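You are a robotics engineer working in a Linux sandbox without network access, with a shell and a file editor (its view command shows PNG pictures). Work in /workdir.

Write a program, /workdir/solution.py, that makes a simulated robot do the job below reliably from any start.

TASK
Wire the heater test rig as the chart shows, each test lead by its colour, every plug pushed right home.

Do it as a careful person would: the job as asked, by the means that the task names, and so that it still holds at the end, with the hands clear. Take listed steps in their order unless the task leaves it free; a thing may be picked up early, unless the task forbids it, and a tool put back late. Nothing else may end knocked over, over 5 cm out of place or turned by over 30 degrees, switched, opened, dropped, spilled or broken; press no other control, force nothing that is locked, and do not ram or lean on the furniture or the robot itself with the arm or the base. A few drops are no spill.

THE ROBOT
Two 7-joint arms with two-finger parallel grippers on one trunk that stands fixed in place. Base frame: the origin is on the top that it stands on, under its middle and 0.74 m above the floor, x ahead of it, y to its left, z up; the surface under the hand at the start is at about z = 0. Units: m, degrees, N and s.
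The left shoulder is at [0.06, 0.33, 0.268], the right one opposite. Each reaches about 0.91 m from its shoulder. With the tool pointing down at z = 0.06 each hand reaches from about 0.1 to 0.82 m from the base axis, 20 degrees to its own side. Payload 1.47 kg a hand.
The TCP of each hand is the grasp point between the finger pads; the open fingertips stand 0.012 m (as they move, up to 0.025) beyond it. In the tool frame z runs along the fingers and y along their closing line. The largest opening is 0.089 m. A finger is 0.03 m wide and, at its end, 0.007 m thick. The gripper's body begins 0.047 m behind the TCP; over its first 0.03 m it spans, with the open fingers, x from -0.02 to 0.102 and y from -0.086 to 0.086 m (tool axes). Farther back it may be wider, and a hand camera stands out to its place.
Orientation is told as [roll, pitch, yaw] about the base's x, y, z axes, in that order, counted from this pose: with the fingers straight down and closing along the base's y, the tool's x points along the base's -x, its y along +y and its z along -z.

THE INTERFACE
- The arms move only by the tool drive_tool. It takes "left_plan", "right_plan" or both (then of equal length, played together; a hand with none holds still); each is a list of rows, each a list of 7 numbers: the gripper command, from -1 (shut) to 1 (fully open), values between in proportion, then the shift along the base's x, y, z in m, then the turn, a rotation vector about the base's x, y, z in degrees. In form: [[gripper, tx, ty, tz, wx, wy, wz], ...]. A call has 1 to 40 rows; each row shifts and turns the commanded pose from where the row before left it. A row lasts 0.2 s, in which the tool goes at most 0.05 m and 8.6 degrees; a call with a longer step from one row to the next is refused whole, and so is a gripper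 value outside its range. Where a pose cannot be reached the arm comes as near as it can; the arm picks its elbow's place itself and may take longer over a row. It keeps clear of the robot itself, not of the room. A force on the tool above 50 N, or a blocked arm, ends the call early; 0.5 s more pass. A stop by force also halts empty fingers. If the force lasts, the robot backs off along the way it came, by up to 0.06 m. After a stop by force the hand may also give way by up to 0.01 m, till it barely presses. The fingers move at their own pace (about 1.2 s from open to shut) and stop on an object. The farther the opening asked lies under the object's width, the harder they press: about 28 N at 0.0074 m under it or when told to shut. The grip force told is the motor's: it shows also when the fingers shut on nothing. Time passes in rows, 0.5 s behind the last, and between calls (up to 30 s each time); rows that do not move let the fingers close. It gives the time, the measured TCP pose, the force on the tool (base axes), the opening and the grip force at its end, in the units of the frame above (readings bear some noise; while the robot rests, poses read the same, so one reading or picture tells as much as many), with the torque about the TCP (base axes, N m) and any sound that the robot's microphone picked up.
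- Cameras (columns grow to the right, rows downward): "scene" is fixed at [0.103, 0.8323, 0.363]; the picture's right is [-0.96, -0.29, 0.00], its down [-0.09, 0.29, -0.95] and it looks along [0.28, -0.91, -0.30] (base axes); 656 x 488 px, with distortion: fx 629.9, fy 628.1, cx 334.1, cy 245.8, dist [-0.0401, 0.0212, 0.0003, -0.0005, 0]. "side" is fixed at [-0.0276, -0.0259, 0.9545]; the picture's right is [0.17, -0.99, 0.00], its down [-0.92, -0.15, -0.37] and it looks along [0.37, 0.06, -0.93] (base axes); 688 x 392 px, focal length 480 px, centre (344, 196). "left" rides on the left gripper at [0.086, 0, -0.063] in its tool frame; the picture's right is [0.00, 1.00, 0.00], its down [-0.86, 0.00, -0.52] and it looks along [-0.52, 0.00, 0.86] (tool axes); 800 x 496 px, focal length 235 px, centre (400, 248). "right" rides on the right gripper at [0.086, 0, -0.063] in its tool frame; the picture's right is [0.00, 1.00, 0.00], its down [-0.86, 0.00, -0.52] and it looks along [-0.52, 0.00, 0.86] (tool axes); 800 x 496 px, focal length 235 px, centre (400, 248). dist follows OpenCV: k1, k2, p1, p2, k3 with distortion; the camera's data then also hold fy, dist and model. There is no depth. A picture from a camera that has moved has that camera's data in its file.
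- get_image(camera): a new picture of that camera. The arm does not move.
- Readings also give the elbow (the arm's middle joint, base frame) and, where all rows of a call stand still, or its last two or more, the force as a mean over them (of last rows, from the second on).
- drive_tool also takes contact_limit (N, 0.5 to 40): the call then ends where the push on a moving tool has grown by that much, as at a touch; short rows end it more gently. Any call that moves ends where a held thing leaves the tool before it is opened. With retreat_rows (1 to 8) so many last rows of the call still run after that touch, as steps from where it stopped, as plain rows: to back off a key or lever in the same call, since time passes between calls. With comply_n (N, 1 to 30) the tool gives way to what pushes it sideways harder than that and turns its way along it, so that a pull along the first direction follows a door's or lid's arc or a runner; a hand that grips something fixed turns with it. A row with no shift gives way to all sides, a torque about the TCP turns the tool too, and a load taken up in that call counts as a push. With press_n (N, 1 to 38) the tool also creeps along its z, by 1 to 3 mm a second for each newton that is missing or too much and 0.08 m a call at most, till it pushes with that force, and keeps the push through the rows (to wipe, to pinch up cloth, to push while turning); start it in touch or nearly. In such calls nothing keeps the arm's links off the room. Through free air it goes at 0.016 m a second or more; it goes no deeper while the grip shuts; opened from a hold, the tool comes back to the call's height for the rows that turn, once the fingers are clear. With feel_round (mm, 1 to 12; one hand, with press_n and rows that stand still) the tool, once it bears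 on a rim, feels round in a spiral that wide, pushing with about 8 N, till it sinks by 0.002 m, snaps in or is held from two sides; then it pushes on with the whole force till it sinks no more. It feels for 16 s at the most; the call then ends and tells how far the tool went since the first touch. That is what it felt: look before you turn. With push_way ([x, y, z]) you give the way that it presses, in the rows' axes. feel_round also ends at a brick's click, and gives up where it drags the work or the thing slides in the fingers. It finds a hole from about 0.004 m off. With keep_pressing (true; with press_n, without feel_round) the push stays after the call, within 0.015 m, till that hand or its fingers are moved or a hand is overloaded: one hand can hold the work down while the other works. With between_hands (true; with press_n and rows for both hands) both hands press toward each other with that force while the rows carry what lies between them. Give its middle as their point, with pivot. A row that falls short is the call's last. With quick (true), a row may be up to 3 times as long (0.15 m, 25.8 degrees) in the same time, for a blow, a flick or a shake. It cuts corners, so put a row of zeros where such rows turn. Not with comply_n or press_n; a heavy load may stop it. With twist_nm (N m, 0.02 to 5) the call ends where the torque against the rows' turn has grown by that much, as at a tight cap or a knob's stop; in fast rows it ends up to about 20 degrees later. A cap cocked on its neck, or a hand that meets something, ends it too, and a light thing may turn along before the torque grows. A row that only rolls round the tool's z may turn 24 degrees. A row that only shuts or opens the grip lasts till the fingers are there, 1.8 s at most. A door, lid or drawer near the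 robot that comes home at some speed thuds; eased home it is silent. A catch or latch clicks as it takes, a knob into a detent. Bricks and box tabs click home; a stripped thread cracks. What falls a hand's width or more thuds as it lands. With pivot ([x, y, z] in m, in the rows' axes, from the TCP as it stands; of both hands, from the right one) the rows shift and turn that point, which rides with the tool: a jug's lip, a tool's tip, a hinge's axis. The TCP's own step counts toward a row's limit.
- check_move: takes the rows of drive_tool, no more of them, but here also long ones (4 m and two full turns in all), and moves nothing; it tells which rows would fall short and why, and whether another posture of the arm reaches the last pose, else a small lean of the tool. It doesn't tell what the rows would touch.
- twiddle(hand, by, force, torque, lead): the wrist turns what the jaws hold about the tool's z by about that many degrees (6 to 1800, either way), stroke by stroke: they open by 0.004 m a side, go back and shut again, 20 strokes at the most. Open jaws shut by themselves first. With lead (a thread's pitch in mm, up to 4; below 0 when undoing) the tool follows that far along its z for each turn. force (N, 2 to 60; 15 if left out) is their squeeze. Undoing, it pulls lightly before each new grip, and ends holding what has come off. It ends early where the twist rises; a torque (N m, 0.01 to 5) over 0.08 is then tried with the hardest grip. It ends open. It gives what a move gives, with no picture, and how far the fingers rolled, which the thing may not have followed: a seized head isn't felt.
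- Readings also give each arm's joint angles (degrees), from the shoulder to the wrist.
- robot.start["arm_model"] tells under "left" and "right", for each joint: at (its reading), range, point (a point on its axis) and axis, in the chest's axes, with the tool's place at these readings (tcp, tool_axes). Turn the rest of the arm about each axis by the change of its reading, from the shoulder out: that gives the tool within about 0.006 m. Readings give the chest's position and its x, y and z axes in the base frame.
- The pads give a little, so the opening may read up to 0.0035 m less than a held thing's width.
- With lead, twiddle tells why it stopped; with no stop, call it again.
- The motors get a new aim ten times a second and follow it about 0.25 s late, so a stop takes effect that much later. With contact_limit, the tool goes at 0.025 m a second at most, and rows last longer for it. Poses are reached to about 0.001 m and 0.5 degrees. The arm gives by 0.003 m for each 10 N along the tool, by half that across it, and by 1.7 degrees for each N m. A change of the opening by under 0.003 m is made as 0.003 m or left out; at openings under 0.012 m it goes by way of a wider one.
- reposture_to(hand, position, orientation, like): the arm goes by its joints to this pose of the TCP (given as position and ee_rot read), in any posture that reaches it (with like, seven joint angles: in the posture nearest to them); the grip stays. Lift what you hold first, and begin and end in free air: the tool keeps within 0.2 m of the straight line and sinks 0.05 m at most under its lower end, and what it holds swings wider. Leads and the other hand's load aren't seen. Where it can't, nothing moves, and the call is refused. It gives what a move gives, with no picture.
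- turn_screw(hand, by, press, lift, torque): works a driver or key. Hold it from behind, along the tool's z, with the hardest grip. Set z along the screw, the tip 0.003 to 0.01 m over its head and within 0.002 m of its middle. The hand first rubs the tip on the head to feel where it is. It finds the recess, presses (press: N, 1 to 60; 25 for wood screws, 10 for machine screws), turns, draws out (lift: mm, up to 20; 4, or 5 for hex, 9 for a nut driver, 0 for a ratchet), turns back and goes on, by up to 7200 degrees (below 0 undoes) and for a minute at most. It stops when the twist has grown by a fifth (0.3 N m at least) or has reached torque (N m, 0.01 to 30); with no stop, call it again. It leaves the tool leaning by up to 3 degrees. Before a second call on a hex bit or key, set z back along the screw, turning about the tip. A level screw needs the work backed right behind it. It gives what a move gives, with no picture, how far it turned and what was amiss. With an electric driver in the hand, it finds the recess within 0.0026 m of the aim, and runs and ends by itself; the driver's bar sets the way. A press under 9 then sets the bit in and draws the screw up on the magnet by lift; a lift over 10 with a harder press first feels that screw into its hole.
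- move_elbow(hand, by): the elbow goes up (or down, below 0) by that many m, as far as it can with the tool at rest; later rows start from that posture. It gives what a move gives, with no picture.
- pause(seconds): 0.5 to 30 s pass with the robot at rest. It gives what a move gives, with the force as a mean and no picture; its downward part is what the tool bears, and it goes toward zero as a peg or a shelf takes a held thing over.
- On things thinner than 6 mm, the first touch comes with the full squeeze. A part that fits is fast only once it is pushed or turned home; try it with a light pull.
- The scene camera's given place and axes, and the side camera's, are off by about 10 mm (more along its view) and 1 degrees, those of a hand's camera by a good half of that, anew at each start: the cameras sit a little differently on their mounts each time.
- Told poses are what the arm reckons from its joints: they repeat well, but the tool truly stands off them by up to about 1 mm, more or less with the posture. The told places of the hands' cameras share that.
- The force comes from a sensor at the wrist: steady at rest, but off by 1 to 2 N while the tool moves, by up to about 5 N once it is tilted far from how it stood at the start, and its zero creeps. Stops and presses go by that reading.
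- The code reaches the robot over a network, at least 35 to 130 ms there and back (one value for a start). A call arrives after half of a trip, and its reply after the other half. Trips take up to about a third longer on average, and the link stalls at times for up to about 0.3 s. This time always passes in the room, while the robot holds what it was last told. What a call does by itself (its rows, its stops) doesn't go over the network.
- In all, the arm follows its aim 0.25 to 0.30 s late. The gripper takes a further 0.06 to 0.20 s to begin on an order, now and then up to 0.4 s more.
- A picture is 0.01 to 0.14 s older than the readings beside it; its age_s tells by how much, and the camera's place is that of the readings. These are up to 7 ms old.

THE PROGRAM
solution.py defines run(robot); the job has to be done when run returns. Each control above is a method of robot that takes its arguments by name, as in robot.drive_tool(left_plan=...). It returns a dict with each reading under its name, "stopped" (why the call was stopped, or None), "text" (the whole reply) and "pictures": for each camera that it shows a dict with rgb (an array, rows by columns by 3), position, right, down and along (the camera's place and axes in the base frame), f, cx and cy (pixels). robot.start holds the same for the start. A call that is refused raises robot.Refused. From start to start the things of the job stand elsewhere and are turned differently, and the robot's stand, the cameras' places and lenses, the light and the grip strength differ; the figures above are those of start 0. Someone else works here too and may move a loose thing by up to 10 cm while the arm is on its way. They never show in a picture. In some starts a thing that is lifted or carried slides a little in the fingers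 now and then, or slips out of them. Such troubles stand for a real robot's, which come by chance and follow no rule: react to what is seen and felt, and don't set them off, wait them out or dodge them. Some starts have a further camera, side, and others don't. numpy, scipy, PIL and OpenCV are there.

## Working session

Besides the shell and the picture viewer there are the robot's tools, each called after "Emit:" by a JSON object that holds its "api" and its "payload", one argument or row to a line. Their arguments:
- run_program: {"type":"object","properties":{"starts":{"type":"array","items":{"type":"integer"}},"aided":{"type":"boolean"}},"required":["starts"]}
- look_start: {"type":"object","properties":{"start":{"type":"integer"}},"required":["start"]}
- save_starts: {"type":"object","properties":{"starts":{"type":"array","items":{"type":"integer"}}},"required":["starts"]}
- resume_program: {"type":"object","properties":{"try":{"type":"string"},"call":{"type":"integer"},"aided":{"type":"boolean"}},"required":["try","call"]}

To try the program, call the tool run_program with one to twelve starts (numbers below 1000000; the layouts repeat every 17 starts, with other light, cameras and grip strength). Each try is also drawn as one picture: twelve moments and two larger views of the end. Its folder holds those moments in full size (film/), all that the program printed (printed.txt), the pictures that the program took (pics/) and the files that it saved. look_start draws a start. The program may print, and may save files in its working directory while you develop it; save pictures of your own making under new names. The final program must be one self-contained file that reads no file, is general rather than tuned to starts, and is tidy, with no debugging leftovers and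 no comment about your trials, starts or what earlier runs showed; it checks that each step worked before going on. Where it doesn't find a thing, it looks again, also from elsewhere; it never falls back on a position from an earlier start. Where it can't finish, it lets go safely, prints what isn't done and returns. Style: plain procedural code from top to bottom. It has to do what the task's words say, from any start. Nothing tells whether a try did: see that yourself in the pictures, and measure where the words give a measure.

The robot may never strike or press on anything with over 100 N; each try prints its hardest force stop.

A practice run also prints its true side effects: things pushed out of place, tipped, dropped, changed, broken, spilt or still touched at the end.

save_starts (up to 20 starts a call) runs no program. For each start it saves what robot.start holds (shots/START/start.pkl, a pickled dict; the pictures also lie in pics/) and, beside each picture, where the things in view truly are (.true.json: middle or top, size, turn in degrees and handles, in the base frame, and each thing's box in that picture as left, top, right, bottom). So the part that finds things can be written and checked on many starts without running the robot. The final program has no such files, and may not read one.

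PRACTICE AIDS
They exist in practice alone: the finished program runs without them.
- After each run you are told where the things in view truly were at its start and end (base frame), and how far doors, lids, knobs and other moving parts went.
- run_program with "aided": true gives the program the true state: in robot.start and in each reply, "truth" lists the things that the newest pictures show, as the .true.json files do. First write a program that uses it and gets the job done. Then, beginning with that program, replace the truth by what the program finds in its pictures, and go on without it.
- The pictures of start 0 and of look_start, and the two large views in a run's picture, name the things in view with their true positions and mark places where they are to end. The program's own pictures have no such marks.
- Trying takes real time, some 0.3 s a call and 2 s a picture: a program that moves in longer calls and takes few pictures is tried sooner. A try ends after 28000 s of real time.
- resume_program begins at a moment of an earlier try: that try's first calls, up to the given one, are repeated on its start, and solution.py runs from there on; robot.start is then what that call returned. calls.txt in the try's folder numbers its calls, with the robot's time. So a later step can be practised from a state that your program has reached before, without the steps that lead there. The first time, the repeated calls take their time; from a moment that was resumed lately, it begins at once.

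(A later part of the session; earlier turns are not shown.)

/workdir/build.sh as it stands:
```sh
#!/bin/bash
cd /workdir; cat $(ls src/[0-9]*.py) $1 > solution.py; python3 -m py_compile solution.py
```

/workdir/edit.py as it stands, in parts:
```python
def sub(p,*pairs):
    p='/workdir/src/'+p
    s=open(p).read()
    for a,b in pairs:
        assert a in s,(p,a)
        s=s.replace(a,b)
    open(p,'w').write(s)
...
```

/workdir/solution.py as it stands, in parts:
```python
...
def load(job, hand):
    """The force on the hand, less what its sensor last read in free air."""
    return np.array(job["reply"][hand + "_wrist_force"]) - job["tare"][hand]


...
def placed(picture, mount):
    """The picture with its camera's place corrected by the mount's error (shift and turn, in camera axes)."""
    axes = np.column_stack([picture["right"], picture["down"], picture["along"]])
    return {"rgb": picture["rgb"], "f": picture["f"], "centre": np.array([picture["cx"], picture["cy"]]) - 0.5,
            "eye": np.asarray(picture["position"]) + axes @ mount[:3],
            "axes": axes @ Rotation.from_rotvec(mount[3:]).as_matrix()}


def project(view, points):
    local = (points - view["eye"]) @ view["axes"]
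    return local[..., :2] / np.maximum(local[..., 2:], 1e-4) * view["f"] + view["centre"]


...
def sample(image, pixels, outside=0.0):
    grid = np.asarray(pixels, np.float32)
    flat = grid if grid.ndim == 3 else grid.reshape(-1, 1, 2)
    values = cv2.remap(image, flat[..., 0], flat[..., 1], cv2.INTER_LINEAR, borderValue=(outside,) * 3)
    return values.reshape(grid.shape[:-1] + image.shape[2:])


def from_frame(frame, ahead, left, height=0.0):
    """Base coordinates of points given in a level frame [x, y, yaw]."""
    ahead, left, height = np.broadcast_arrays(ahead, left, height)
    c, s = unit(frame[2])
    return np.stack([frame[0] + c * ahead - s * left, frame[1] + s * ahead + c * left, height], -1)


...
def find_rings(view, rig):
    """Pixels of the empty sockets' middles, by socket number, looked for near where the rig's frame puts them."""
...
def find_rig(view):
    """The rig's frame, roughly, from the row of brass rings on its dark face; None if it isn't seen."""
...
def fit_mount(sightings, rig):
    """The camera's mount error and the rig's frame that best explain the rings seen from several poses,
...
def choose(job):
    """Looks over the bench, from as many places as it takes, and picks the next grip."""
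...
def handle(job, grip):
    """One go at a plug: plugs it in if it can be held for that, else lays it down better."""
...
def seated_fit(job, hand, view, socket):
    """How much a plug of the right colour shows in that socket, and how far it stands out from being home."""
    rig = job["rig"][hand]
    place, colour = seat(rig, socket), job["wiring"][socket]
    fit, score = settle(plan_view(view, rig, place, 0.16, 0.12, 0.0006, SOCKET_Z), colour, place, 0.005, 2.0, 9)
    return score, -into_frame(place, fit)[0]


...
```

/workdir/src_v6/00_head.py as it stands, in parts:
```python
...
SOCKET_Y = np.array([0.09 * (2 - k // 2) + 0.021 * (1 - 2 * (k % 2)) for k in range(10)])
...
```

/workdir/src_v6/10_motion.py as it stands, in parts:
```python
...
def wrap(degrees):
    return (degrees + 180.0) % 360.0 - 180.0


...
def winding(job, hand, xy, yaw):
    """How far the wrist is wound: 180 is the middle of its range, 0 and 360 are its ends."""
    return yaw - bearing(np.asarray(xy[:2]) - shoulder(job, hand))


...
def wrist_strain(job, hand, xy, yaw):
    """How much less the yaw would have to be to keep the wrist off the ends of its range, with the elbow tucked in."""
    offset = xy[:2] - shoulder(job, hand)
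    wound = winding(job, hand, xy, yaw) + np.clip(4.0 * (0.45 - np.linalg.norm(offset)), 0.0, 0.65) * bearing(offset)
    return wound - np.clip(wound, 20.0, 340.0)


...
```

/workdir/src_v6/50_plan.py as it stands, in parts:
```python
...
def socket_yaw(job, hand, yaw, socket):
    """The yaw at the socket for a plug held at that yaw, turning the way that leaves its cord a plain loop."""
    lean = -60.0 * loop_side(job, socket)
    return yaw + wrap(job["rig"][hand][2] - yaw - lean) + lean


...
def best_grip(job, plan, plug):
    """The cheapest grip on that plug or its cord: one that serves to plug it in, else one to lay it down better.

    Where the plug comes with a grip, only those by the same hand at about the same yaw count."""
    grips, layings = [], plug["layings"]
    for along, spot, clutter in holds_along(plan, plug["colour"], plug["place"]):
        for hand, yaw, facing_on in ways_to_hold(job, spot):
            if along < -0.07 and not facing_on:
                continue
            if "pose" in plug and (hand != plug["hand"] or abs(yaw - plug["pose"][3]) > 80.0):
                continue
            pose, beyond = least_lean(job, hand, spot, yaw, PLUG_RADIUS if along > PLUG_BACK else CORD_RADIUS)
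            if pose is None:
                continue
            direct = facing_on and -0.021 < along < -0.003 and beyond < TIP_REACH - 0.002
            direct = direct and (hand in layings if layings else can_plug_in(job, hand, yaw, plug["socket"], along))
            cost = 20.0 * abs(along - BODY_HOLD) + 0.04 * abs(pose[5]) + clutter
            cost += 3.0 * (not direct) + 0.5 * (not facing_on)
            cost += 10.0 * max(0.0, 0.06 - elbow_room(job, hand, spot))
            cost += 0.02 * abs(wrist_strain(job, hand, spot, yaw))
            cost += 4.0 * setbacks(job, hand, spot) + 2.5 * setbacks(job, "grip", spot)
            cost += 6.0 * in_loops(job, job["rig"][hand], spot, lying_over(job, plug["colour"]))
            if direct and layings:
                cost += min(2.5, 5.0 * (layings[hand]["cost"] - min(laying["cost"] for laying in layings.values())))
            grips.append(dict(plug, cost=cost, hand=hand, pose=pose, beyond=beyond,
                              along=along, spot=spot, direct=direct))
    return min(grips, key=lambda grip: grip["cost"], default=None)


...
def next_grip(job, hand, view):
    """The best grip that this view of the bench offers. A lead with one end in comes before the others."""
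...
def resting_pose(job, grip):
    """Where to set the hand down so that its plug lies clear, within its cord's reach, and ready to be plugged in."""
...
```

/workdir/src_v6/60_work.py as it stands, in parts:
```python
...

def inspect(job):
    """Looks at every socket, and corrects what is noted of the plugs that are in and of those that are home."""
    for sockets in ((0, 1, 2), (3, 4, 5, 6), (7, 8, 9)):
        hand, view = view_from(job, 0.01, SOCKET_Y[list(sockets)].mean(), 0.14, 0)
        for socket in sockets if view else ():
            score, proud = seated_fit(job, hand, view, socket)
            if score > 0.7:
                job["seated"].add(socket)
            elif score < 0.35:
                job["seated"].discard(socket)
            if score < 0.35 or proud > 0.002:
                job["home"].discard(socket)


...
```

```bash
cd /workdir && md5sum solution.py && ls runs | tail -3 && cat > t_end.py <<'E'
import numpy as np
N=np.repeat(['white','brown','blue','yellow','red'],2)
W="blue brown white blue brown red yellow white red yellow".split()
def judge(D):
    for k,v in D.items():
        x,y=np.array(v[::2]),np.array(v[1::2]);o=np.argsort(-y)
        r=x-np.polyval(np.polyfit(y,x,1),y); g=np.hypot(np.diff(x[o]),np.diff(y[o]))
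        print(k,'order ok' if list(N[o])==W else 'WRONG','off line %.1f'%np.abs(r).max(),'pitch err %.1f'%np.abs(g-([42,48]*5)[:9]).max())
E
python3 - <<'E'
from t_end import judge
judge({3400:[407,126,378,-94,395,37,413,174,401,84,419,215,383,-53,366,-183,390,-5,372,-142],
3418:[391,-53,362,-273,379,-142,397,-5,386,-94,403,37,367,-231,350,-362,355,-320,374,-183],
3436:[410,-100,378,120,391,31,372,168,384,78,366,209,404,-58,422,-189,416,-147,397,-11],
3454:[391,112,405,-109,397,23,388,160,394,71,386,202,411,-199,403,-67,408,-157,400,-19],
3472:[326,-222,354,-2,343,-91,360,46,365,87,349,-43,315,-312,331,-180,337,-133,320,-270],
3490:[417,-117,364,98,386,11,353,145,342,186,374,58,407,-76,439,-205,396,-30,429,-164],
3508:[332,-173,384,43,363,-45,395,89,374,2,405,130,342,-132,310,-260,320,-220,353,-85],
3526:[419,100,373,-117,400,12,429,147,410,59,437,188,382,-76,355,-205,363,-164,392,-29],
3544:[288,-202,327,16,310,-72,335,64,342,105,319,-25,272,-291,295,-161,279,-249,303,-113],
3562:[372,6,378,-216,371,54,375,-84,370,96,373,-36,380,-306,377,-174,379,-264,376,-127],
3580:[348,-92,403,123,381,36,415,169,425,210,393,82,359,-52,326,-179,371,-5,336,-139],
3598:[373,157,365,-65,370,67,375,205,376,247,372,115,367,-23,362,-155,368,25,363,-113]})
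E
cat runs/022_*/printed.txt | wc -c
```

```text
1cd46b508e547d0b970ac583e74f1db9  solution.py
022_start3562
022_start3580
022_start3598
3400 order ok off line 0.4 pitch err 0.7
3418 order ok off line 0.5 pitch err 0.7
3436 order ok off line 0.5 pitch err 0.6
3454 order ok off line 0.4 pitch err 0.9
3472 order ok off line 0.4 pitch err 0.7
3490 order ok off line 0.4 pitch err 0.8
3508 order ok off line 0.5 pitch err 0.8
3526 order ok off line 0.3 pitch err 0.2
3544 order ok off line 0.7 pitch err 0.7
3562 order ok off line 0.4 pitch err 1.0
3580 order ok off line 0.5 pitch err 0.8
3598 order ok off line 0.4 pitch err 0.0
0
```

Emit:
{"api": "run_program", "payload": {
  "starts": [3616,3634,3652,3670,3688]
}}

```text
start 3616: the program ran to its end; ended at 1081 s after 528 calls; force stops 0; side effects: none; picture: runs/023_start3616/film.png
truly, at the start (base frame, m): white test lead middle [0.312, -0.1, 0.003]; white banana plug middle [0.322, 0.086, 0.006], turned -82.0 degrees; white banana plug middle [0.274, -0.285, 0.006], turned 42.0 degrees; brown test lead middle [0.288, -0.017, 0.003]; brown banana plug middle [0.324, 0.165, 0.006], turned -10.0 degrees; brown banana plug middle [0.27, -0.205, 0.006], turned -6.0 degrees; blue test lead middle [0.303, -0.019, 0.006]; blue banana plug middle [0.373, 0.157, 0.006], turned 159.0 degrees; blue banana plug middle [0.236, -0.196, 0.006], turned -23.0 degrees; yellow test lead middle [0.222, -0.026, 0.003]; yellow banana plug middle [0.25, 0.161, 0.006], turned 149.0 degrees; yellow banana plug middle [0.195, -0.213, 0.006], turned 17.0 degrees; red test lead middle [0.174, -0.046, 0.003]; red banana plug middle [0.211, 0.14, 0.006], turned 12.0 degrees; red banana plug middle [0.135, -0.231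, 0.006], turned 137.0 degrees; wiring chart middle [0.586, -0.092, 0.133], turned -99.0 degrees
truly, at the end (base frame, m): white test lead middle [0.287, -0.024, 0.017]; white banana plug middle [0.355, -0.146, 0.032], turned 25.0 degrees; white banana plug middle [0.389, 0.073, 0.032], turned 104.0 degrees; brown test lead middle [0.286, 0.069, 0.018]; brown banana plug middle [0.375, -0.016, 0.032], turned -84.0 degrees; brown banana plug middle [0.396, 0.121, 0.032], turned -131.0 degrees; blue test lead middle [0.295, 0.109, 0.014]; blue banana plug middle [0.382, 0.032, 0.032], turned 81.0 degrees; blue banana plug middle [0.402, 0.162, 0.032], turned 81.0 degrees; yellow test lead middle [0.254, -0.156, 0.015]; yellow banana plug middle [0.362, -0.105, 0.032], turned -84.0 degrees; yellow banana plug middle [0.342, -0.235, 0.032], turned -116.0 degrees; red test lead middle [0.26, -0.112, 0.017]; red banana plug middle [0.348, -0.194, 0.032], turned 68.0 degrees; red banana plug middle [0.369, -0.058, 0.032], turned 112.0 degrees

start 3634: the program ran to its end; ended at 1127 s after 546 calls; force stops 0; side effects: none; picture: runs/023_start3634/film.png
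truly, at the start (base frame, m): white test lead middle [0.301, -0.124, 0.003]; white banana plug middle [0.321, 0.064, 0.006], turned 17.0 degrees; white banana plug middle [0.278, -0.311, 0.006], turned 115.0 degrees; brown test lead middle [0.293, 0.004, 0.003]; brown banana plug middle [0.335, 0.188, 0.006], turned 137.0 degrees; brown banana plug middle [0.252, -0.181, 0.006], turned 7.0 degrees; blue test lead middle [0.252, -0.068, 0.003]; blue banana plug middle [0.294, 0.116, 0.006], turned 35.0 degrees; blue banana plug middle [0.208, -0.252, 0.006], turned 125.0 degrees; yellow test lead middle [0.198, 0.042, 0.003]; yellow banana plug middle [0.285, 0.206, 0.006], turned 166.0 degrees; yellow banana plug middle [0.099, -0.118, 0.006], turned 85.0 degrees; red test lead middle [0.206, -0.042, 0.004]; red banana plug middle [0.197, 0.141, 0.006], turned -71.0 degrees; red banana plug middle [0.138, -0.212, 0.006], turned 129.0 degrees; wiring chart middle [0.573, -0.095, 0.133], turned -104.0 degrees
truly, at the end (base frame, m): white test lead middle [0.274, -0.02, 0.021]; white banana plug middle [0.386, 0.066, 0.032], turned -104.0 degrees; white banana plug middle [0.333, -0.15, 0.032], turned -104.0 degrees; brown test lead middle [0.287, 0.071, 0.015]; brown banana plug middle [0.397, 0.112, 0.032], turned -26.0 degrees; brown banana plug middle [0.364, -0.022, 0.032], turned 163.0 degrees; blue test lead middle [0.293, 0.111, 0.016]; blue banana plug middle [0.407, 0.153, 0.032], turned 46.0 degrees; blue banana plug middle [0.376, 0.025, 0.032], turned -153.0 degrees; yellow test lead middle [0.232, -0.147, 0.017]; yellow banana plug middle [0.311, -0.237, 0.032], turned 74.0 degrees; yellow banana plug middle [0.343, -0.109, 0.032], turned 76.0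 degrees; red test lead middle [0.241, -0.108, 0.018]; red banana plug middle [0.321, -0.196, 0.032], turned 57.0 degrees; red banana plug middle [0.354, -0.062, 0.032], turned -177.0 degrees

start 3652: the program ran to its end; ended at 1264 s after 600 calls; force stops 0; side effects: none; picture: runs/023_start3652/film.png
truly, at the start (base frame, m): white test lead middle [0.346, 0.012, 0.004]; white banana plug middle [0.308, 0.196, 0.006], turned 10.0 degrees; white banana plug middle [0.4, -0.169, 0.006], turned -77.0 degrees; brown test lead middle [0.364, -0.074, 0.003]; brown banana plug middle [0.336, 0.11, 0.006], turned -165.0 degrees; brown banana plug middle [0.365, -0.262, 0.006], turned 16.0 degrees; blue test lead middle [0.277, -0.057, 0.003]; blue banana plug middle [0.264, 0.132, 0.006], turned 61.0 degrees; blue banana plug middle [0.291, -0.245, 0.006], turned 129.0 degrees; yellow test lead middle [0.251, 0.089, 0.003]; yellow banana plug middle [0.263, 0.278, 0.006], turned 153.0 degrees; yellow banana plug middle [0.241, -0.1, 0.006], turned 23.0 degrees; red test lead middle [0.205, -0.072, 0.003]; red banana plug middle [0.163, 0.112, 0.006], turned 36.0 degrees; red banana plug middle [0.244, -0.257, 0.006], turned 161.0 degrees; wiring chart middle [0.595, 0.005, 0.133], turned -82.0 degrees
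truly, at the end (base frame, m): white test lead middle [0.293, -0.036, 0.015]; white banana plug middle [0.392, -0.135, 0.032], turned 101.0 degrees; white banana plug middle [0.362, 0.085, 0.032], turned 104.0 degrees; brown test lead middle [0.267, 0.068, 0.016]; brown banana plug middle [0.375, -0.004, 0.032], turned -78.0 degrees; brown banana plug middle [0.356, 0.132, 0.032], turned -82.0 degrees; blue test lead middle [0.262, 0.096, 0.014]; blue banana plug middle [0.368, 0.043, 0.032], turned -39.0 degrees; blue banana plug middle [0.35, 0.174, 0.032], turned -120.0 degrees; yellow test lead middle [0.298, -0.174, 0.015]; yellow banana plug middle [0.387, -0.093, 0.032], turned -5.0 degrees; yellow banana plug middle [0.404, -0.224, 0.032], turned 172.0 degrees; red test lead middle [0.292, -0.127, 0.017]; red banana plug middle [0.399, -0.183, 0.032], turned 83.0 degrees; red banana plug middle [0.38, -0.045, 0.032], turned 138.0 degrees

start 3670: the program ran to its end; ended at 1794 s after 849 calls; force stops 0; side effects: none; picture: runs/023_start3670/film.png
truly, at the start (base frame, m): white test lead middle [0.472, -0.319, 0.003]; white banana plug middle [0.383, -0.153, 0.006], turned 51.0 degrees; white banana plug middle [0.561, -0.486, 0.006], turned 150.0 degrees; brown test lead middle [0.359, -0.225, 0.003]; brown banana plug middle [0.271, -0.057, 0.006], turned 178.0 degrees; brown banana plug middle [0.448, -0.392, 0.006], turned 48.0 degrees; blue test lead middle [0.425, -0.399, 0.003]; blue banana plug middle [0.325, -0.239, 0.006], turned 71.0 degrees; blue banana plug middle [0.528, -0.557, 0.006], turned 159.0 degrees; yellow test lead middle [0.316, -0.254, 0.003]; yellow banana plug middle [0.223, -0.09, 0.006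], turned -178.0 degrees; yellow banana plug middle [0.412, -0.418, 0.006], turned 64.0 degrees; red test lead middle [0.379, -0.467, 0.003]; red banana plug middle [0.276, -0.309, 0.006], turned 56.0 degrees; red banana plug middle [0.482, -0.626, 0.006], turned -179.0 degrees; wiring chart middle [0.657, -0.148, 0.133], turned -59.0 degrees
truly, at the end (base frame, m): white test lead middle [0.396, -0.305, 0.015]; white banana plug middle [0.411, -0.166, 0.032], turned -102.0 degrees; white banana plug middle [0.526, -0.356, 0.032], turned -129.0 degrees; brown test lead middle [0.346, -0.245, 0.017]; brown banana plug middle [0.386, -0.125, 0.032], turned 65.0 degrees; brown banana plug middle [0.458, -0.243, 0.032], turned 121.0 degrees; blue test lead middle [0.317, -0.2, 0.015]; blue banana plug middle [0.433, -0.202, 0.032], turned 118.0 degrees; blue banana plug middle [0.365, -0.089, 0.032], turned 149.0 degrees; yellow test lead middle [0.455, -0.43, 0.014]; yellow banana plug middle [0.572, -0.433, 0.032], turned -55.0 degrees; yellow banana plug middle [0.504, -0.32, 0.032], turned -82.0 degrees; red test lead middle [0.43, -0.387, 0.015]; red banana plug middle [0.551, -0.397, 0.032], turned 141.0 degrees; red banana plug middle [0.479, -0.279, 0.032], turned 168.0 degrees
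Not done: the white plug may not be right home in socket 3 from the left.

start 3688: the program ran to its end; ended at 1084 s after 522 calls; force stops 0; side effects: none; picture: runs/023_start3688/film.png
truly, at the start (base frame, m): white test lead middle [0.361, 0.062, 0.003]; white banana plug middle [0.365, 0.251, 0.006], turned 22.0 degrees; white banana plug middle [0.357, -0.127, 0.006], turned 121.0 degrees; brown test lead middle [0.328, 0.077, 0.003]; brown banana plug middle [0.333, 0.266, 0.006], turned 148.0 degrees; brown banana plug middle [0.324, -0.112, 0.006], turned 18.0 degrees; blue test lead middle [0.395, -0.073, 0.003]; blue banana plug middle [0.379, 0.115, 0.006], turned 51.0 degrees; blue banana plug middle [0.409, -0.262, 0.006], turned 152.0 degrees; yellow test lead middle [0.255, 0.124, 0.003]; yellow banana plug middle [0.255, 0.313, 0.006], turned 158.0 degrees; yellow banana plug middle [0.257, -0.065, 0.006], turned 26.0 degrees; red test lead middle [0.172, 0.065, 0.003]; red banana plug middle [0.203, 0.251, 0.006], turned 14.0 degrees; red banana plug middle [0.139, -0.121, 0.006], turned 139.0 degrees; knurled nut middle [0.311, 0.518, 0.091], turned -91.0 degrees
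truly, at the end (base frame, m): white test lead middle [0.315, 0.041, 0.014]; white banana plug middle [0.397, -0.07, 0.032], turned 82.0 degrees; white banana plug middle [0.401, 0.151, 0.032], turned 93.0 degrees; brown test lead middle [0.303, 0.132, 0.014]; brown banana plug middle [0.402, 0.2, 0.032], turned 55.0 degrees; brown banana plug middle [0.399, 0.062, 0.032], turned -91.0 degrees; blue test lead middle [0.308, 0.199, 0.016]; blue banana plug middle [0.4, 0.11, 0.032], turned -91.0 degrees; blue banana plug middle [0.402, 0.241, 0.032], turned -91.0 degrees; yellow test lead middle [0.299, -0.092, 0.015]; yellow banana plug middle [0.398, -0.028, 0.032], turned -73.0 degrees; yellow banana plug middle [0.396, -0.16, 0.032], turned 157.0 degrees; red test lead middle [0.299, -0.047, 0.016]; red banana plug middle [0.396, -0.118, 0.032], turned 73.0 degrees; red banana plug middle [0.399, 0.02, 0.032], turned 119.0 degrees
```

```bash
cd /workdir && python3 - <<'E'
from t_end import judge
import numpy as np
D={3616:[355,-146,389,73,375,-16,396,121,382,32,402,162,362,-105,342,-235,348,-194,369,-58],
3634:[386,66,333,-150,397,112,364,-22,407,153,376,25,311,-237,343,-109,321,-196,354,-62],
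3652:[392,-135,362,85,375,-4,356,132,368,43,350,174,387,-93,404,-224,399,-183,380,-45],
3670:[411,-166,526,-356,386,-125,458,-243,433,-202,365,-89,572,-433,504,-320,551,-397,479,-279],
3688:[397,-70,401,151,402,200,399,62,400,110,402,241,398,-28,396,-160,396,-118,399,20]}
judge(D)
p=np.reshape(D[3670],(-1,2)); p=p[np.argsort(-p[:,1])]; p=p-p.mean(0); n=np.linalg.svd(p)[2][1]; print(np.round(p@n*np.sign(n[0]),1))
E
d=runs/023_start3670; ls $d/pics | grep png | tr '\n' ' ' | sed 's/.png//g; s/_right/R/g; s/_left/L/g'; echo; grep get_image $d/calls.txt | awk '{printf "%s@%d ",$1,$2}'; echo; cat $d/pics/$(ls $d/pics | grep json | tail -1) | tr -d ' \n' | cut -c1-500
```

```text
3616 order ok off line 0.4 pitch err 0.6
3634 order ok off line 0.4 pitch err 0.8
3652 order ok off line 0.6 pitch err 0.7
3670 order ok off line 0.4 pitch err 0.3
3688 order ok off line 0.4 pitch err 1.0
[ 0.3 -0.3 -0.1  0.1  0.3 -0.3 -0.1  0.1  0.3 -0.3]
000L 000R 000_scene 000_side 007L 013L 018L 023L 027L 031L 041L 049R 054R 060R 066R 071R 077R 082R 144R 152L 190R 194R 243R 248R 264R 272L 287R 294L 309R 317L 336R 343L 378R 382R 426R 430R 448R 455L 490R 494R 537R 541R 561R 565R 580R 584R 599R 603R 619R 623R 638R 642R 657R 661R 678R 682R 712R 716R 760R 764R 791R 797R 802R 834R 839R 844R 876R 881R 886R 
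6@11 10@15 14@20 18@24 22@27 25@30 30@36 36@48 40@52 45@63 50@72 54@76 59@81 63@95 112@217 119@237 152@307 156@314 199@437 203@448 218@482 225@498 239@525 246@541 260@568 267@585 285@623 292@640 325@701 329@713 370@822 374@831 391@868 398@884 431@948 435@958 476@1058 480@1068 499@1105 503@1115 518@1148 522@1158 536@1189 540@1199 555@1232 559@1241 574@1274 578@1283 592@1314 596@1324 612@1359 616@1364 646@1417 650@1426 692@1527 696@1532 723@1581 728@1592 733@1598 765@1654 770@1664 775@1670 806@1725 811@1735 816@1741 
{"position":[0.477,-0.4403,0.2032],"right":[-0.5159,0.8567,-0.0017],"down":[0.7319,0.4418,0.5189],"along":[0.4452,0.2664,-0.8549],"f":235.0,"cx":400.0,"cy":248.0,"age_s":0.038}
```

```bash
cd /workdir && cat > t_fit.py <<'E'
import json,numpy as np,cv2
from PIL import Image
import solution as S
d='runs/023_start3670/pics/'
def pic(n):
    p=json.load(open(d+'%03d_right.json'%n)); p['rgb']=np.array(Image.open(d+'%03d_right.png'%n).convert('RGB')); return p
mount=np.zeros(6); rig=None; sg=[]
for n in (49,54,60,66,71):
    v=S.placed(pic(n),mount)
    if rig is None: rig=S.find_rig(v)
    if rig is None: continue
    r=S.find_rings(v,rig)
    if len(r)>=4: sg.append((pic(n),r)); mount,rig,e=S.fit_mount(sg,rig)
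print(np.round(rig,4),round(e,2))
job={'rig':{'right':rig},'wiring':"blue brown white blue brown red yellow white red yellow".split()}
for ns in ((791,797,802),(834,839,844),(876,881,886)):
    print([ '%.0f/%.1f'%(s*100,p*1e3) for n,ks in zip(ns,((0,1,2),(2,3,4,5,6,7),(7,8,9))) for s,p in (S.seated_fit(job,'right',S.placed(pic(n),mount),k) for k in ks)])
v=S.placed(pic(791),mount)
a,l=np.arange(0.02,-0.07,-0.0002),np.arange(0.225,0.045,-0.0002)
im=S.sample(v['rgb'],S.project(v,S.from_frame(rig,a[:,None],l[None,:],S.SOCKET_Z)))
im[100,::4]=(0,255,0); im[240,::4]=(0,255,0)
Image.fromarray(im).save('v/a.png')
E
python3 t_fit.py
```

```text
[ 0.4792 -0.2557 30.7975] 0.34
['94/1.5', '96/1.2', '96/2.2', '91/-0.5', '92/0.5', '96/-0.9', '96/0.5', '94/-1.1', '90/0.5', '96/-1.6', '95/-1.4', '96/-3.3']
['95/1.6', '96/1.2', '96/1.8', '90/-0.3', '92/0.6', '95/-0.8', '95/0.3', '94/-1.6', '91/1.2', '97/-1.4', '94/-1.9', '97/-2.9']
['94/1.3', '96/0.4', '96/1.8', '90/-0.6', '91/0.7', '96/-0.0', '96/0.4', '94/-1.1', '90/0.9', '96/-1.7', '94/-1.7', '97/-2.8']
```

View /workdir/v/a.png

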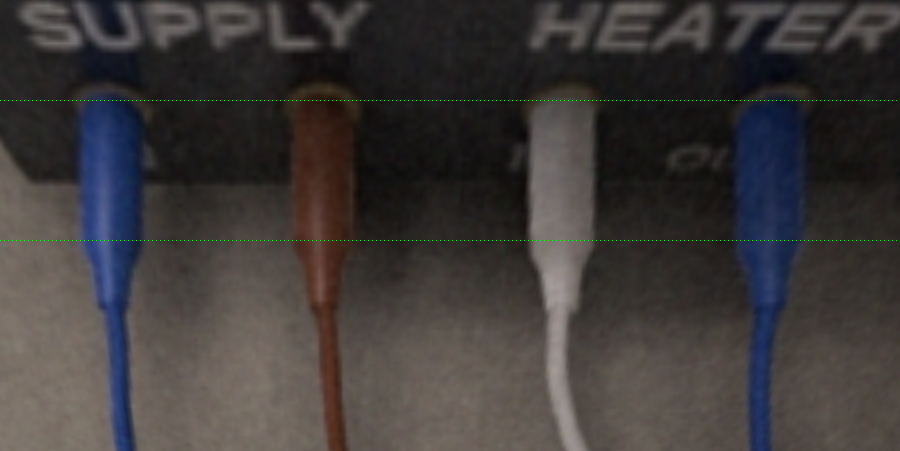

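```bash
cd /workdir && python3 - <<'E'
from PIL import Image, ImageDraw
d='runs/023_start3670/pics/'
ns=(561,565,599,603,678,682,712,760)
W=Image.new('RGB',(1280,397*4))
for i,n in enumerate(ns):
    im=Image.open(d+'%03d_right.png'%n).convert('RGB').resize((640,397)); ImageDraw.Draw(im).text((5,5),str(n),fill=(0,255,0)); W.paste(im,(640*(i%2),397*(i//2)))
W.save('v/a.png')
E
sed -n '500,540p' runs/023_start3670/calls.txt | awk '{printf "%s:%d:%s ",$1,$2,substr($4,1,3)}'
```

```text
500:1112:rep 501:1114:dri 502:1115:pau 503:1115:get 504:1116:dri 505:1118:dri 506:1121:dri 507:1122:dri 508:1127:dri 509:1128:rep 510:1130:dri 511:1133:dri 512:1135:dri 513:1136:dri 514:1139:dri 515:1145:rep 516:1147:dri 517:1148:pau 518:1148:get 519:1155:rep 520:1157:dri 521:1158:pau 522:1158:get 523:1159:dri 524:1161:dri 525:1164:dri 526:1166:dri 527:1170:dri 528:1173:dri 529:1177:dri 530:1178:dri 531:1179:dri 532:1180:dri 533:1187:rep 534:1188:dri 535:1189:pau 536:1189:get 537:1197:rep 538:1198:dri 539:1199:pau 540:1199:get 
```

View /workdir/v/a.png

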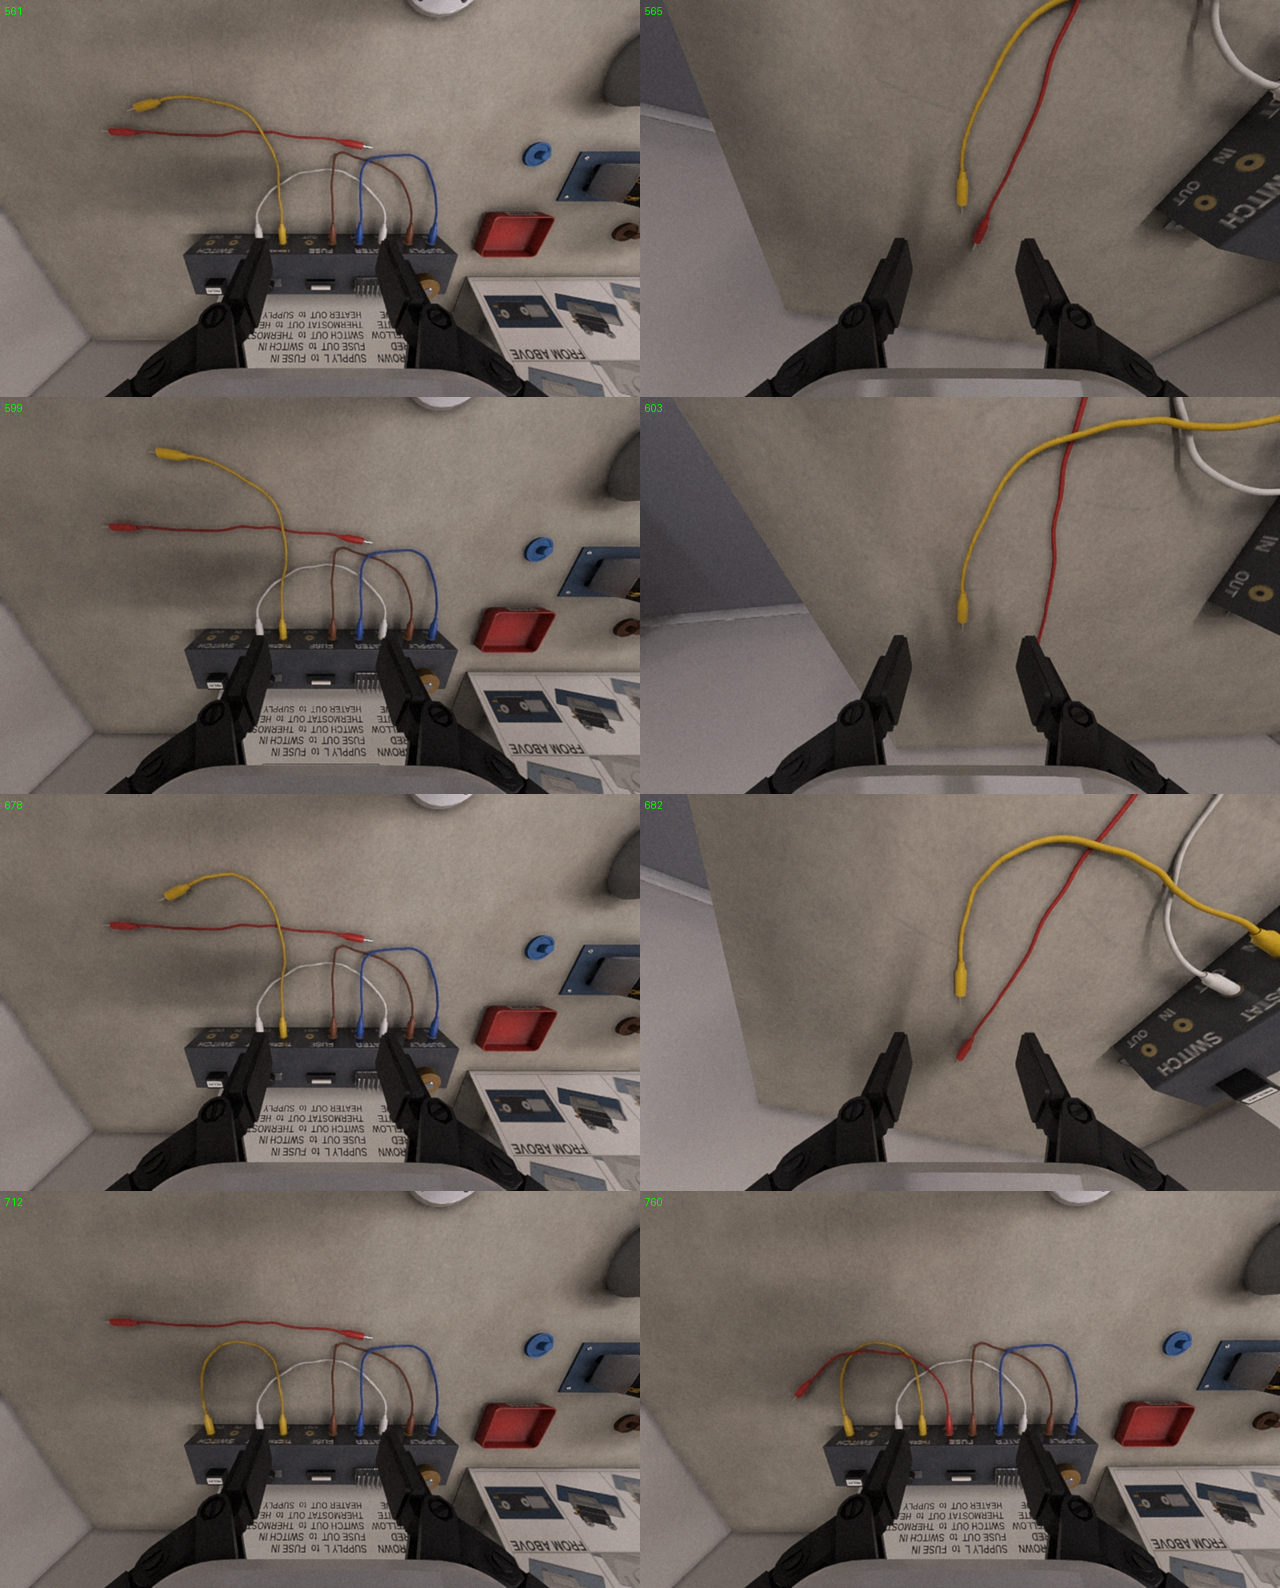

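```bash
cd /workdir && cp solution.py /tmp/final_v6.py && cat >> t_fit.py <<'E'
open('src/x_res.py','w').write(open('src/x_log.py').read()+f'''
def survey(job):
    job["mount"]["right"], job["rig"]["right"] = np.array({mount.tolist()}), np.array({rig.tolist()})
    job.update(wiring="blue brown white blue brown red yellow white red yellow".split(), seated={{0,1,2,3,4,6,7}}, home={{0,1,2,3,4,6,7}}, uppermost="yellow", out={{"right"}})
def wire_up(job):
    for _ in range(3):
        if 9 not in job["seated"]: handle(job, choose(job))
''')
E
python3 t_fit.py >/dev/null && ./build.sh src/x_res.py
```

```text
(no output)
```

Emit:
{"api": "resume_program", "payload": {
  "try": "023_start3670",
  "call": 498
}}

```text
start 3670: the program ran to its end; ended at 1198 s after 36 calls; force stops 0; side effects: none; picture: runs/024_start3670/film.png
truly, at the start (base frame, m): white test lead middle [0.472, -0.319, 0.003]; white banana plug middle [0.383, -0.153, 0.006], turned 51.0 degrees; white banana plug middle [0.561, -0.486, 0.006], turned 150.0 degrees; brown test lead middle [0.359, -0.225, 0.003]; brown banana plug middle [0.271, -0.057, 0.006], turned 178.0 degrees; brown banana plug middle [0.448, -0.392, 0.006], turned 48.0 degrees; blue test lead middle [0.425, -0.399, 0.003]; blue banana plug middle [0.325, -0.239, 0.006], turned 71.0 degrees; blue banana plug middle [0.528, -0.557, 0.006], turned 159.0 degrees; yellow test lead middle [0.316, -0.254, 0.003]; yellow banana plug middle [0.223, -0.09, 0.006], turned -178.0 degrees; yellow banana plug middle [0.412, -0.418, 0.006], turned 64.0 degrees; red test lead middle [0.379, -0.467, 0.003]; red banana plug middle [0.276, -0.309, 0.006], turned 56.0 degrees; red banana plug middle [0.482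, -0.626, 0.006], turned -179.0 degrees; wiring chart middle [0.657, -0.148, 0.133], turned -59.0 degrees
truly, at the end (base frame, m): white test lead middle [0.396, -0.305, 0.014]; white banana plug middle [0.411, -0.166, 0.032], turned -42.0 degrees; white banana plug middle [0.526, -0.356, 0.032], turned 146.0 degrees; brown test lead middle [0.346, -0.246, 0.017]; brown banana plug middle [0.386, -0.126, 0.032], turned 19.0 degrees; brown banana plug middle [0.458, -0.243, 0.032], turned 121.0 degrees; blue test lead middle [0.318, -0.2, 0.015]; blue banana plug middle [0.433, -0.202, 0.032], turned 122.0 degrees; blue banana plug middle [0.364, -0.089, 0.032], turned 140.0 degrees; yellow test lead middle [0.452, -0.427, 0.015]; yellow banana plug middle [0.572, -0.433, 0.032], turned 54.0 degrees; yellow banana plug middle [0.504, -0.32, 0.032], turned 149.0 degrees; red test lead middle [0.387, -0.464, 0.003]; red banana plug middle [0.29, -0.302, 0.006], turned 44.0 degrees; red banana plug middle [0.482, -0.627, 0.006], turned 164.0 degrees
Not done: the red plug is still missing from socket 6 from the left.
Not done: the red plug is still missing from socket 9 from the left.
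```

```bash
cd /workdir && r=$(ls runs | tail -1); ./lg.sh $r; grep -B5 "^took" runs/$r/log.txt | sed 's/ el .*q \[[^]]*\]//' | cut -c1-190; grep -m1 "^close" runs/$r/log.txt
```

```text
112 yel9 Rd c0.6 t 11.6 T P 22 T OK
close yellow 9 right direct cost 0.55 along -0.008 roll 0 mess 0 [  0.4235  -0.6013 316.3526] -44
   1134.2 r 1 [0.4171, -0.5941, 0.119] [-0.1, 0.0, -43.8] F [-0.5, 0.5, 0.4] gap 0.0192   
   1135.6 r 4 [0.4168, -0.5958, 0.0699] [0.3, 0.1, -43.8] F [-0.8, 0.4, 1.0] gap 0.0192   
   1138.6 r 12 [0.4175, -0.5959, 0.0256] [0.3, 0.0, -43.8] F [-0.3, 0.3, 0.7] gap 0.0192 {'contact_limit': 5.0}  
   1140.0 r 1 [0.4176, -0.5959, 0.0255] [0.3, 0.0, -43.8] F [-0.1, 0.3, 0.5] gap 0.0116   
took 0.0116 True
close yellow 9 right direct cost 0.55 along -0.008 roll 0 mess 0 [  0.4235  -0.6013 316.3526] -44
```

```bash
cd /workdir && ./build.sh && sed '/^for ns in/,$d' t_fit.py > t_fit2.py && cat >> t_fit2.py <<'E'
import pickle,types
st=pickle.load(open('shots/15/start.pkl','rb'))
job.update(robot=types.SimpleNamespace(start=st),reply=st,seated={0,1,2,3,4,6,7},uppermost='yellow',setbacks=[],aim={})
for n in (561,580,599,619,638,657,678):
    g=S.next_grip(job,'right',S.placed(pic(n),mount)); job['aim']['right']=g['pose']; r=S.resting_pose(job,g)
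    print(n,g['colour'],'direct' if g['direct'] else 'relay','cost %.1f'%g['cost'],'heading %d'%S.wrap(g['place'][2]),'yaw %d'%g['pose'][3],'wound %d'%S.winding(job,'right',g['pose'],g['pose'][3]),'-> turn %d'%(r[3]-g['pose'][3]),np.round(r[:2],2))
E
python3 t_fit2.py; python3 - <<'E'
from edit import sub
sub('50_plan.py',('''            if direct and layings:
''','''            if not direct:
                # The wrist needs room to turn the plug toward its socket before laying it down.
                turn = socket_yaw(job, hand, spot[2], plug["socket"]) - spot[2]
                cost += min(1.0, 0.015 * abs(wrist_strain(job, hand, spot, yaw + turn)))
            elif layings:
'''))
sub('60_work.py',('''plugs that are in and of those that are home."""
''','''plugs that are in and of those that are home.

    Gives the sockets whose plug needs another push, or looks as if it might."""
    doubtful = set()
'''),('''            if score < 0.35 or proud > 0.002:
                job["home"].discard(socket)
''','''            if score < 0.35 or proud > 0.0035:
                job["home"].discard(socket)
            elif proud > 0.002:
                doubtful.add(socket)
    return sorted(job["seated"] - (job["home"] - doubtful))
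'''))
sub('90_run.py',('''        inspect(job)
        if len(job["home"]) == len(SOCKET_Y):
            return
        for socket in sorted(job["seated"] - job["home"]):
''','''        to_push = inspect(job)
        if len(job["home"]) == len(SOCKET_Y) and not to_push:
            return
        for socket in to_push:
'''))
E
./build.sh; python3 lint.py; python3 t_fit2.py
```

```text
[ 0.4792 -0.2557 30.7975] 0.34
561 yellow relay cost 3.2 heading -44 yaw 315 wound 351 -> turn 0 [ 0.39 -0.61]
580 yellow relay cost 3.0 heading -62 yaw 297 wound 339 -> turn 20 [ 0.42 -0.6 ]
599 yellow relay cost 3.0 heading -65 yaw 294 wound 336 -> turn 20 [ 0.41 -0.6 ]
619 yellow relay cost 3.1 heading -49 yaw 310 wound 348 -> turn 0 [ 0.36 -0.6 ]
638 yellow relay cost 3.0 heading -48 yaw 311 wound 346 -> turn 0 [ 0.39 -0.61]
657 yellow relay cost 3.0 heading -49 yaw 310 wound 346 -> turn 0 [ 0.39 -0.61]
678 yellow direct cost 0.6 heading -36 yaw -36 wound -1 -> turn 20 [ 0.41 -0.63]
unused top {'run'}
blank runs 0 lines 1404
[ 0.4792 -0.2557 30.7975] 0.34
561 yellow relay cost 3.5 heading -44 yaw 135 wound 171 -> turn 20 [ 0.41 -0.63]
580 yellow relay cost 3.5 heading -62 yaw 117 wound 159 -> turn 60 [ 0.39 -0.57]
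599 yellow relay cost 3.5 heading -65 yaw 114 wound 156 -> turn 60 [ 0.41 -0.63]
619 yellow relay cost 3.5 heading -49 yaw 130 wound 168 -> turn 40 [ 0.41 -0.63]
638 yellow relay cost 3.5 heading -48 yaw 131 wound 166 -> turn 40 [ 0.4  -0.61]
657 yellow relay cost 3.5 heading -49 yaw 130 wound 166 -> turn 60 [ 0.39 -0.57]
678 yellow direct cost 0.6 heading -36 yaw -36 wound -1 -> turn 20 [ 0.41 -0.63]
```

```bash
cd /workdir && ./build.sh && cp -r src src_v7 && awk 'length>120{print FNR": "length}' solution.py; grep -c -E "open\(|note\(|truth|pickle" solution.py; md5sum solution.py
```

```text
0
0fb69a2b1eea7b8bba2d008631604c0e  solution.py
```

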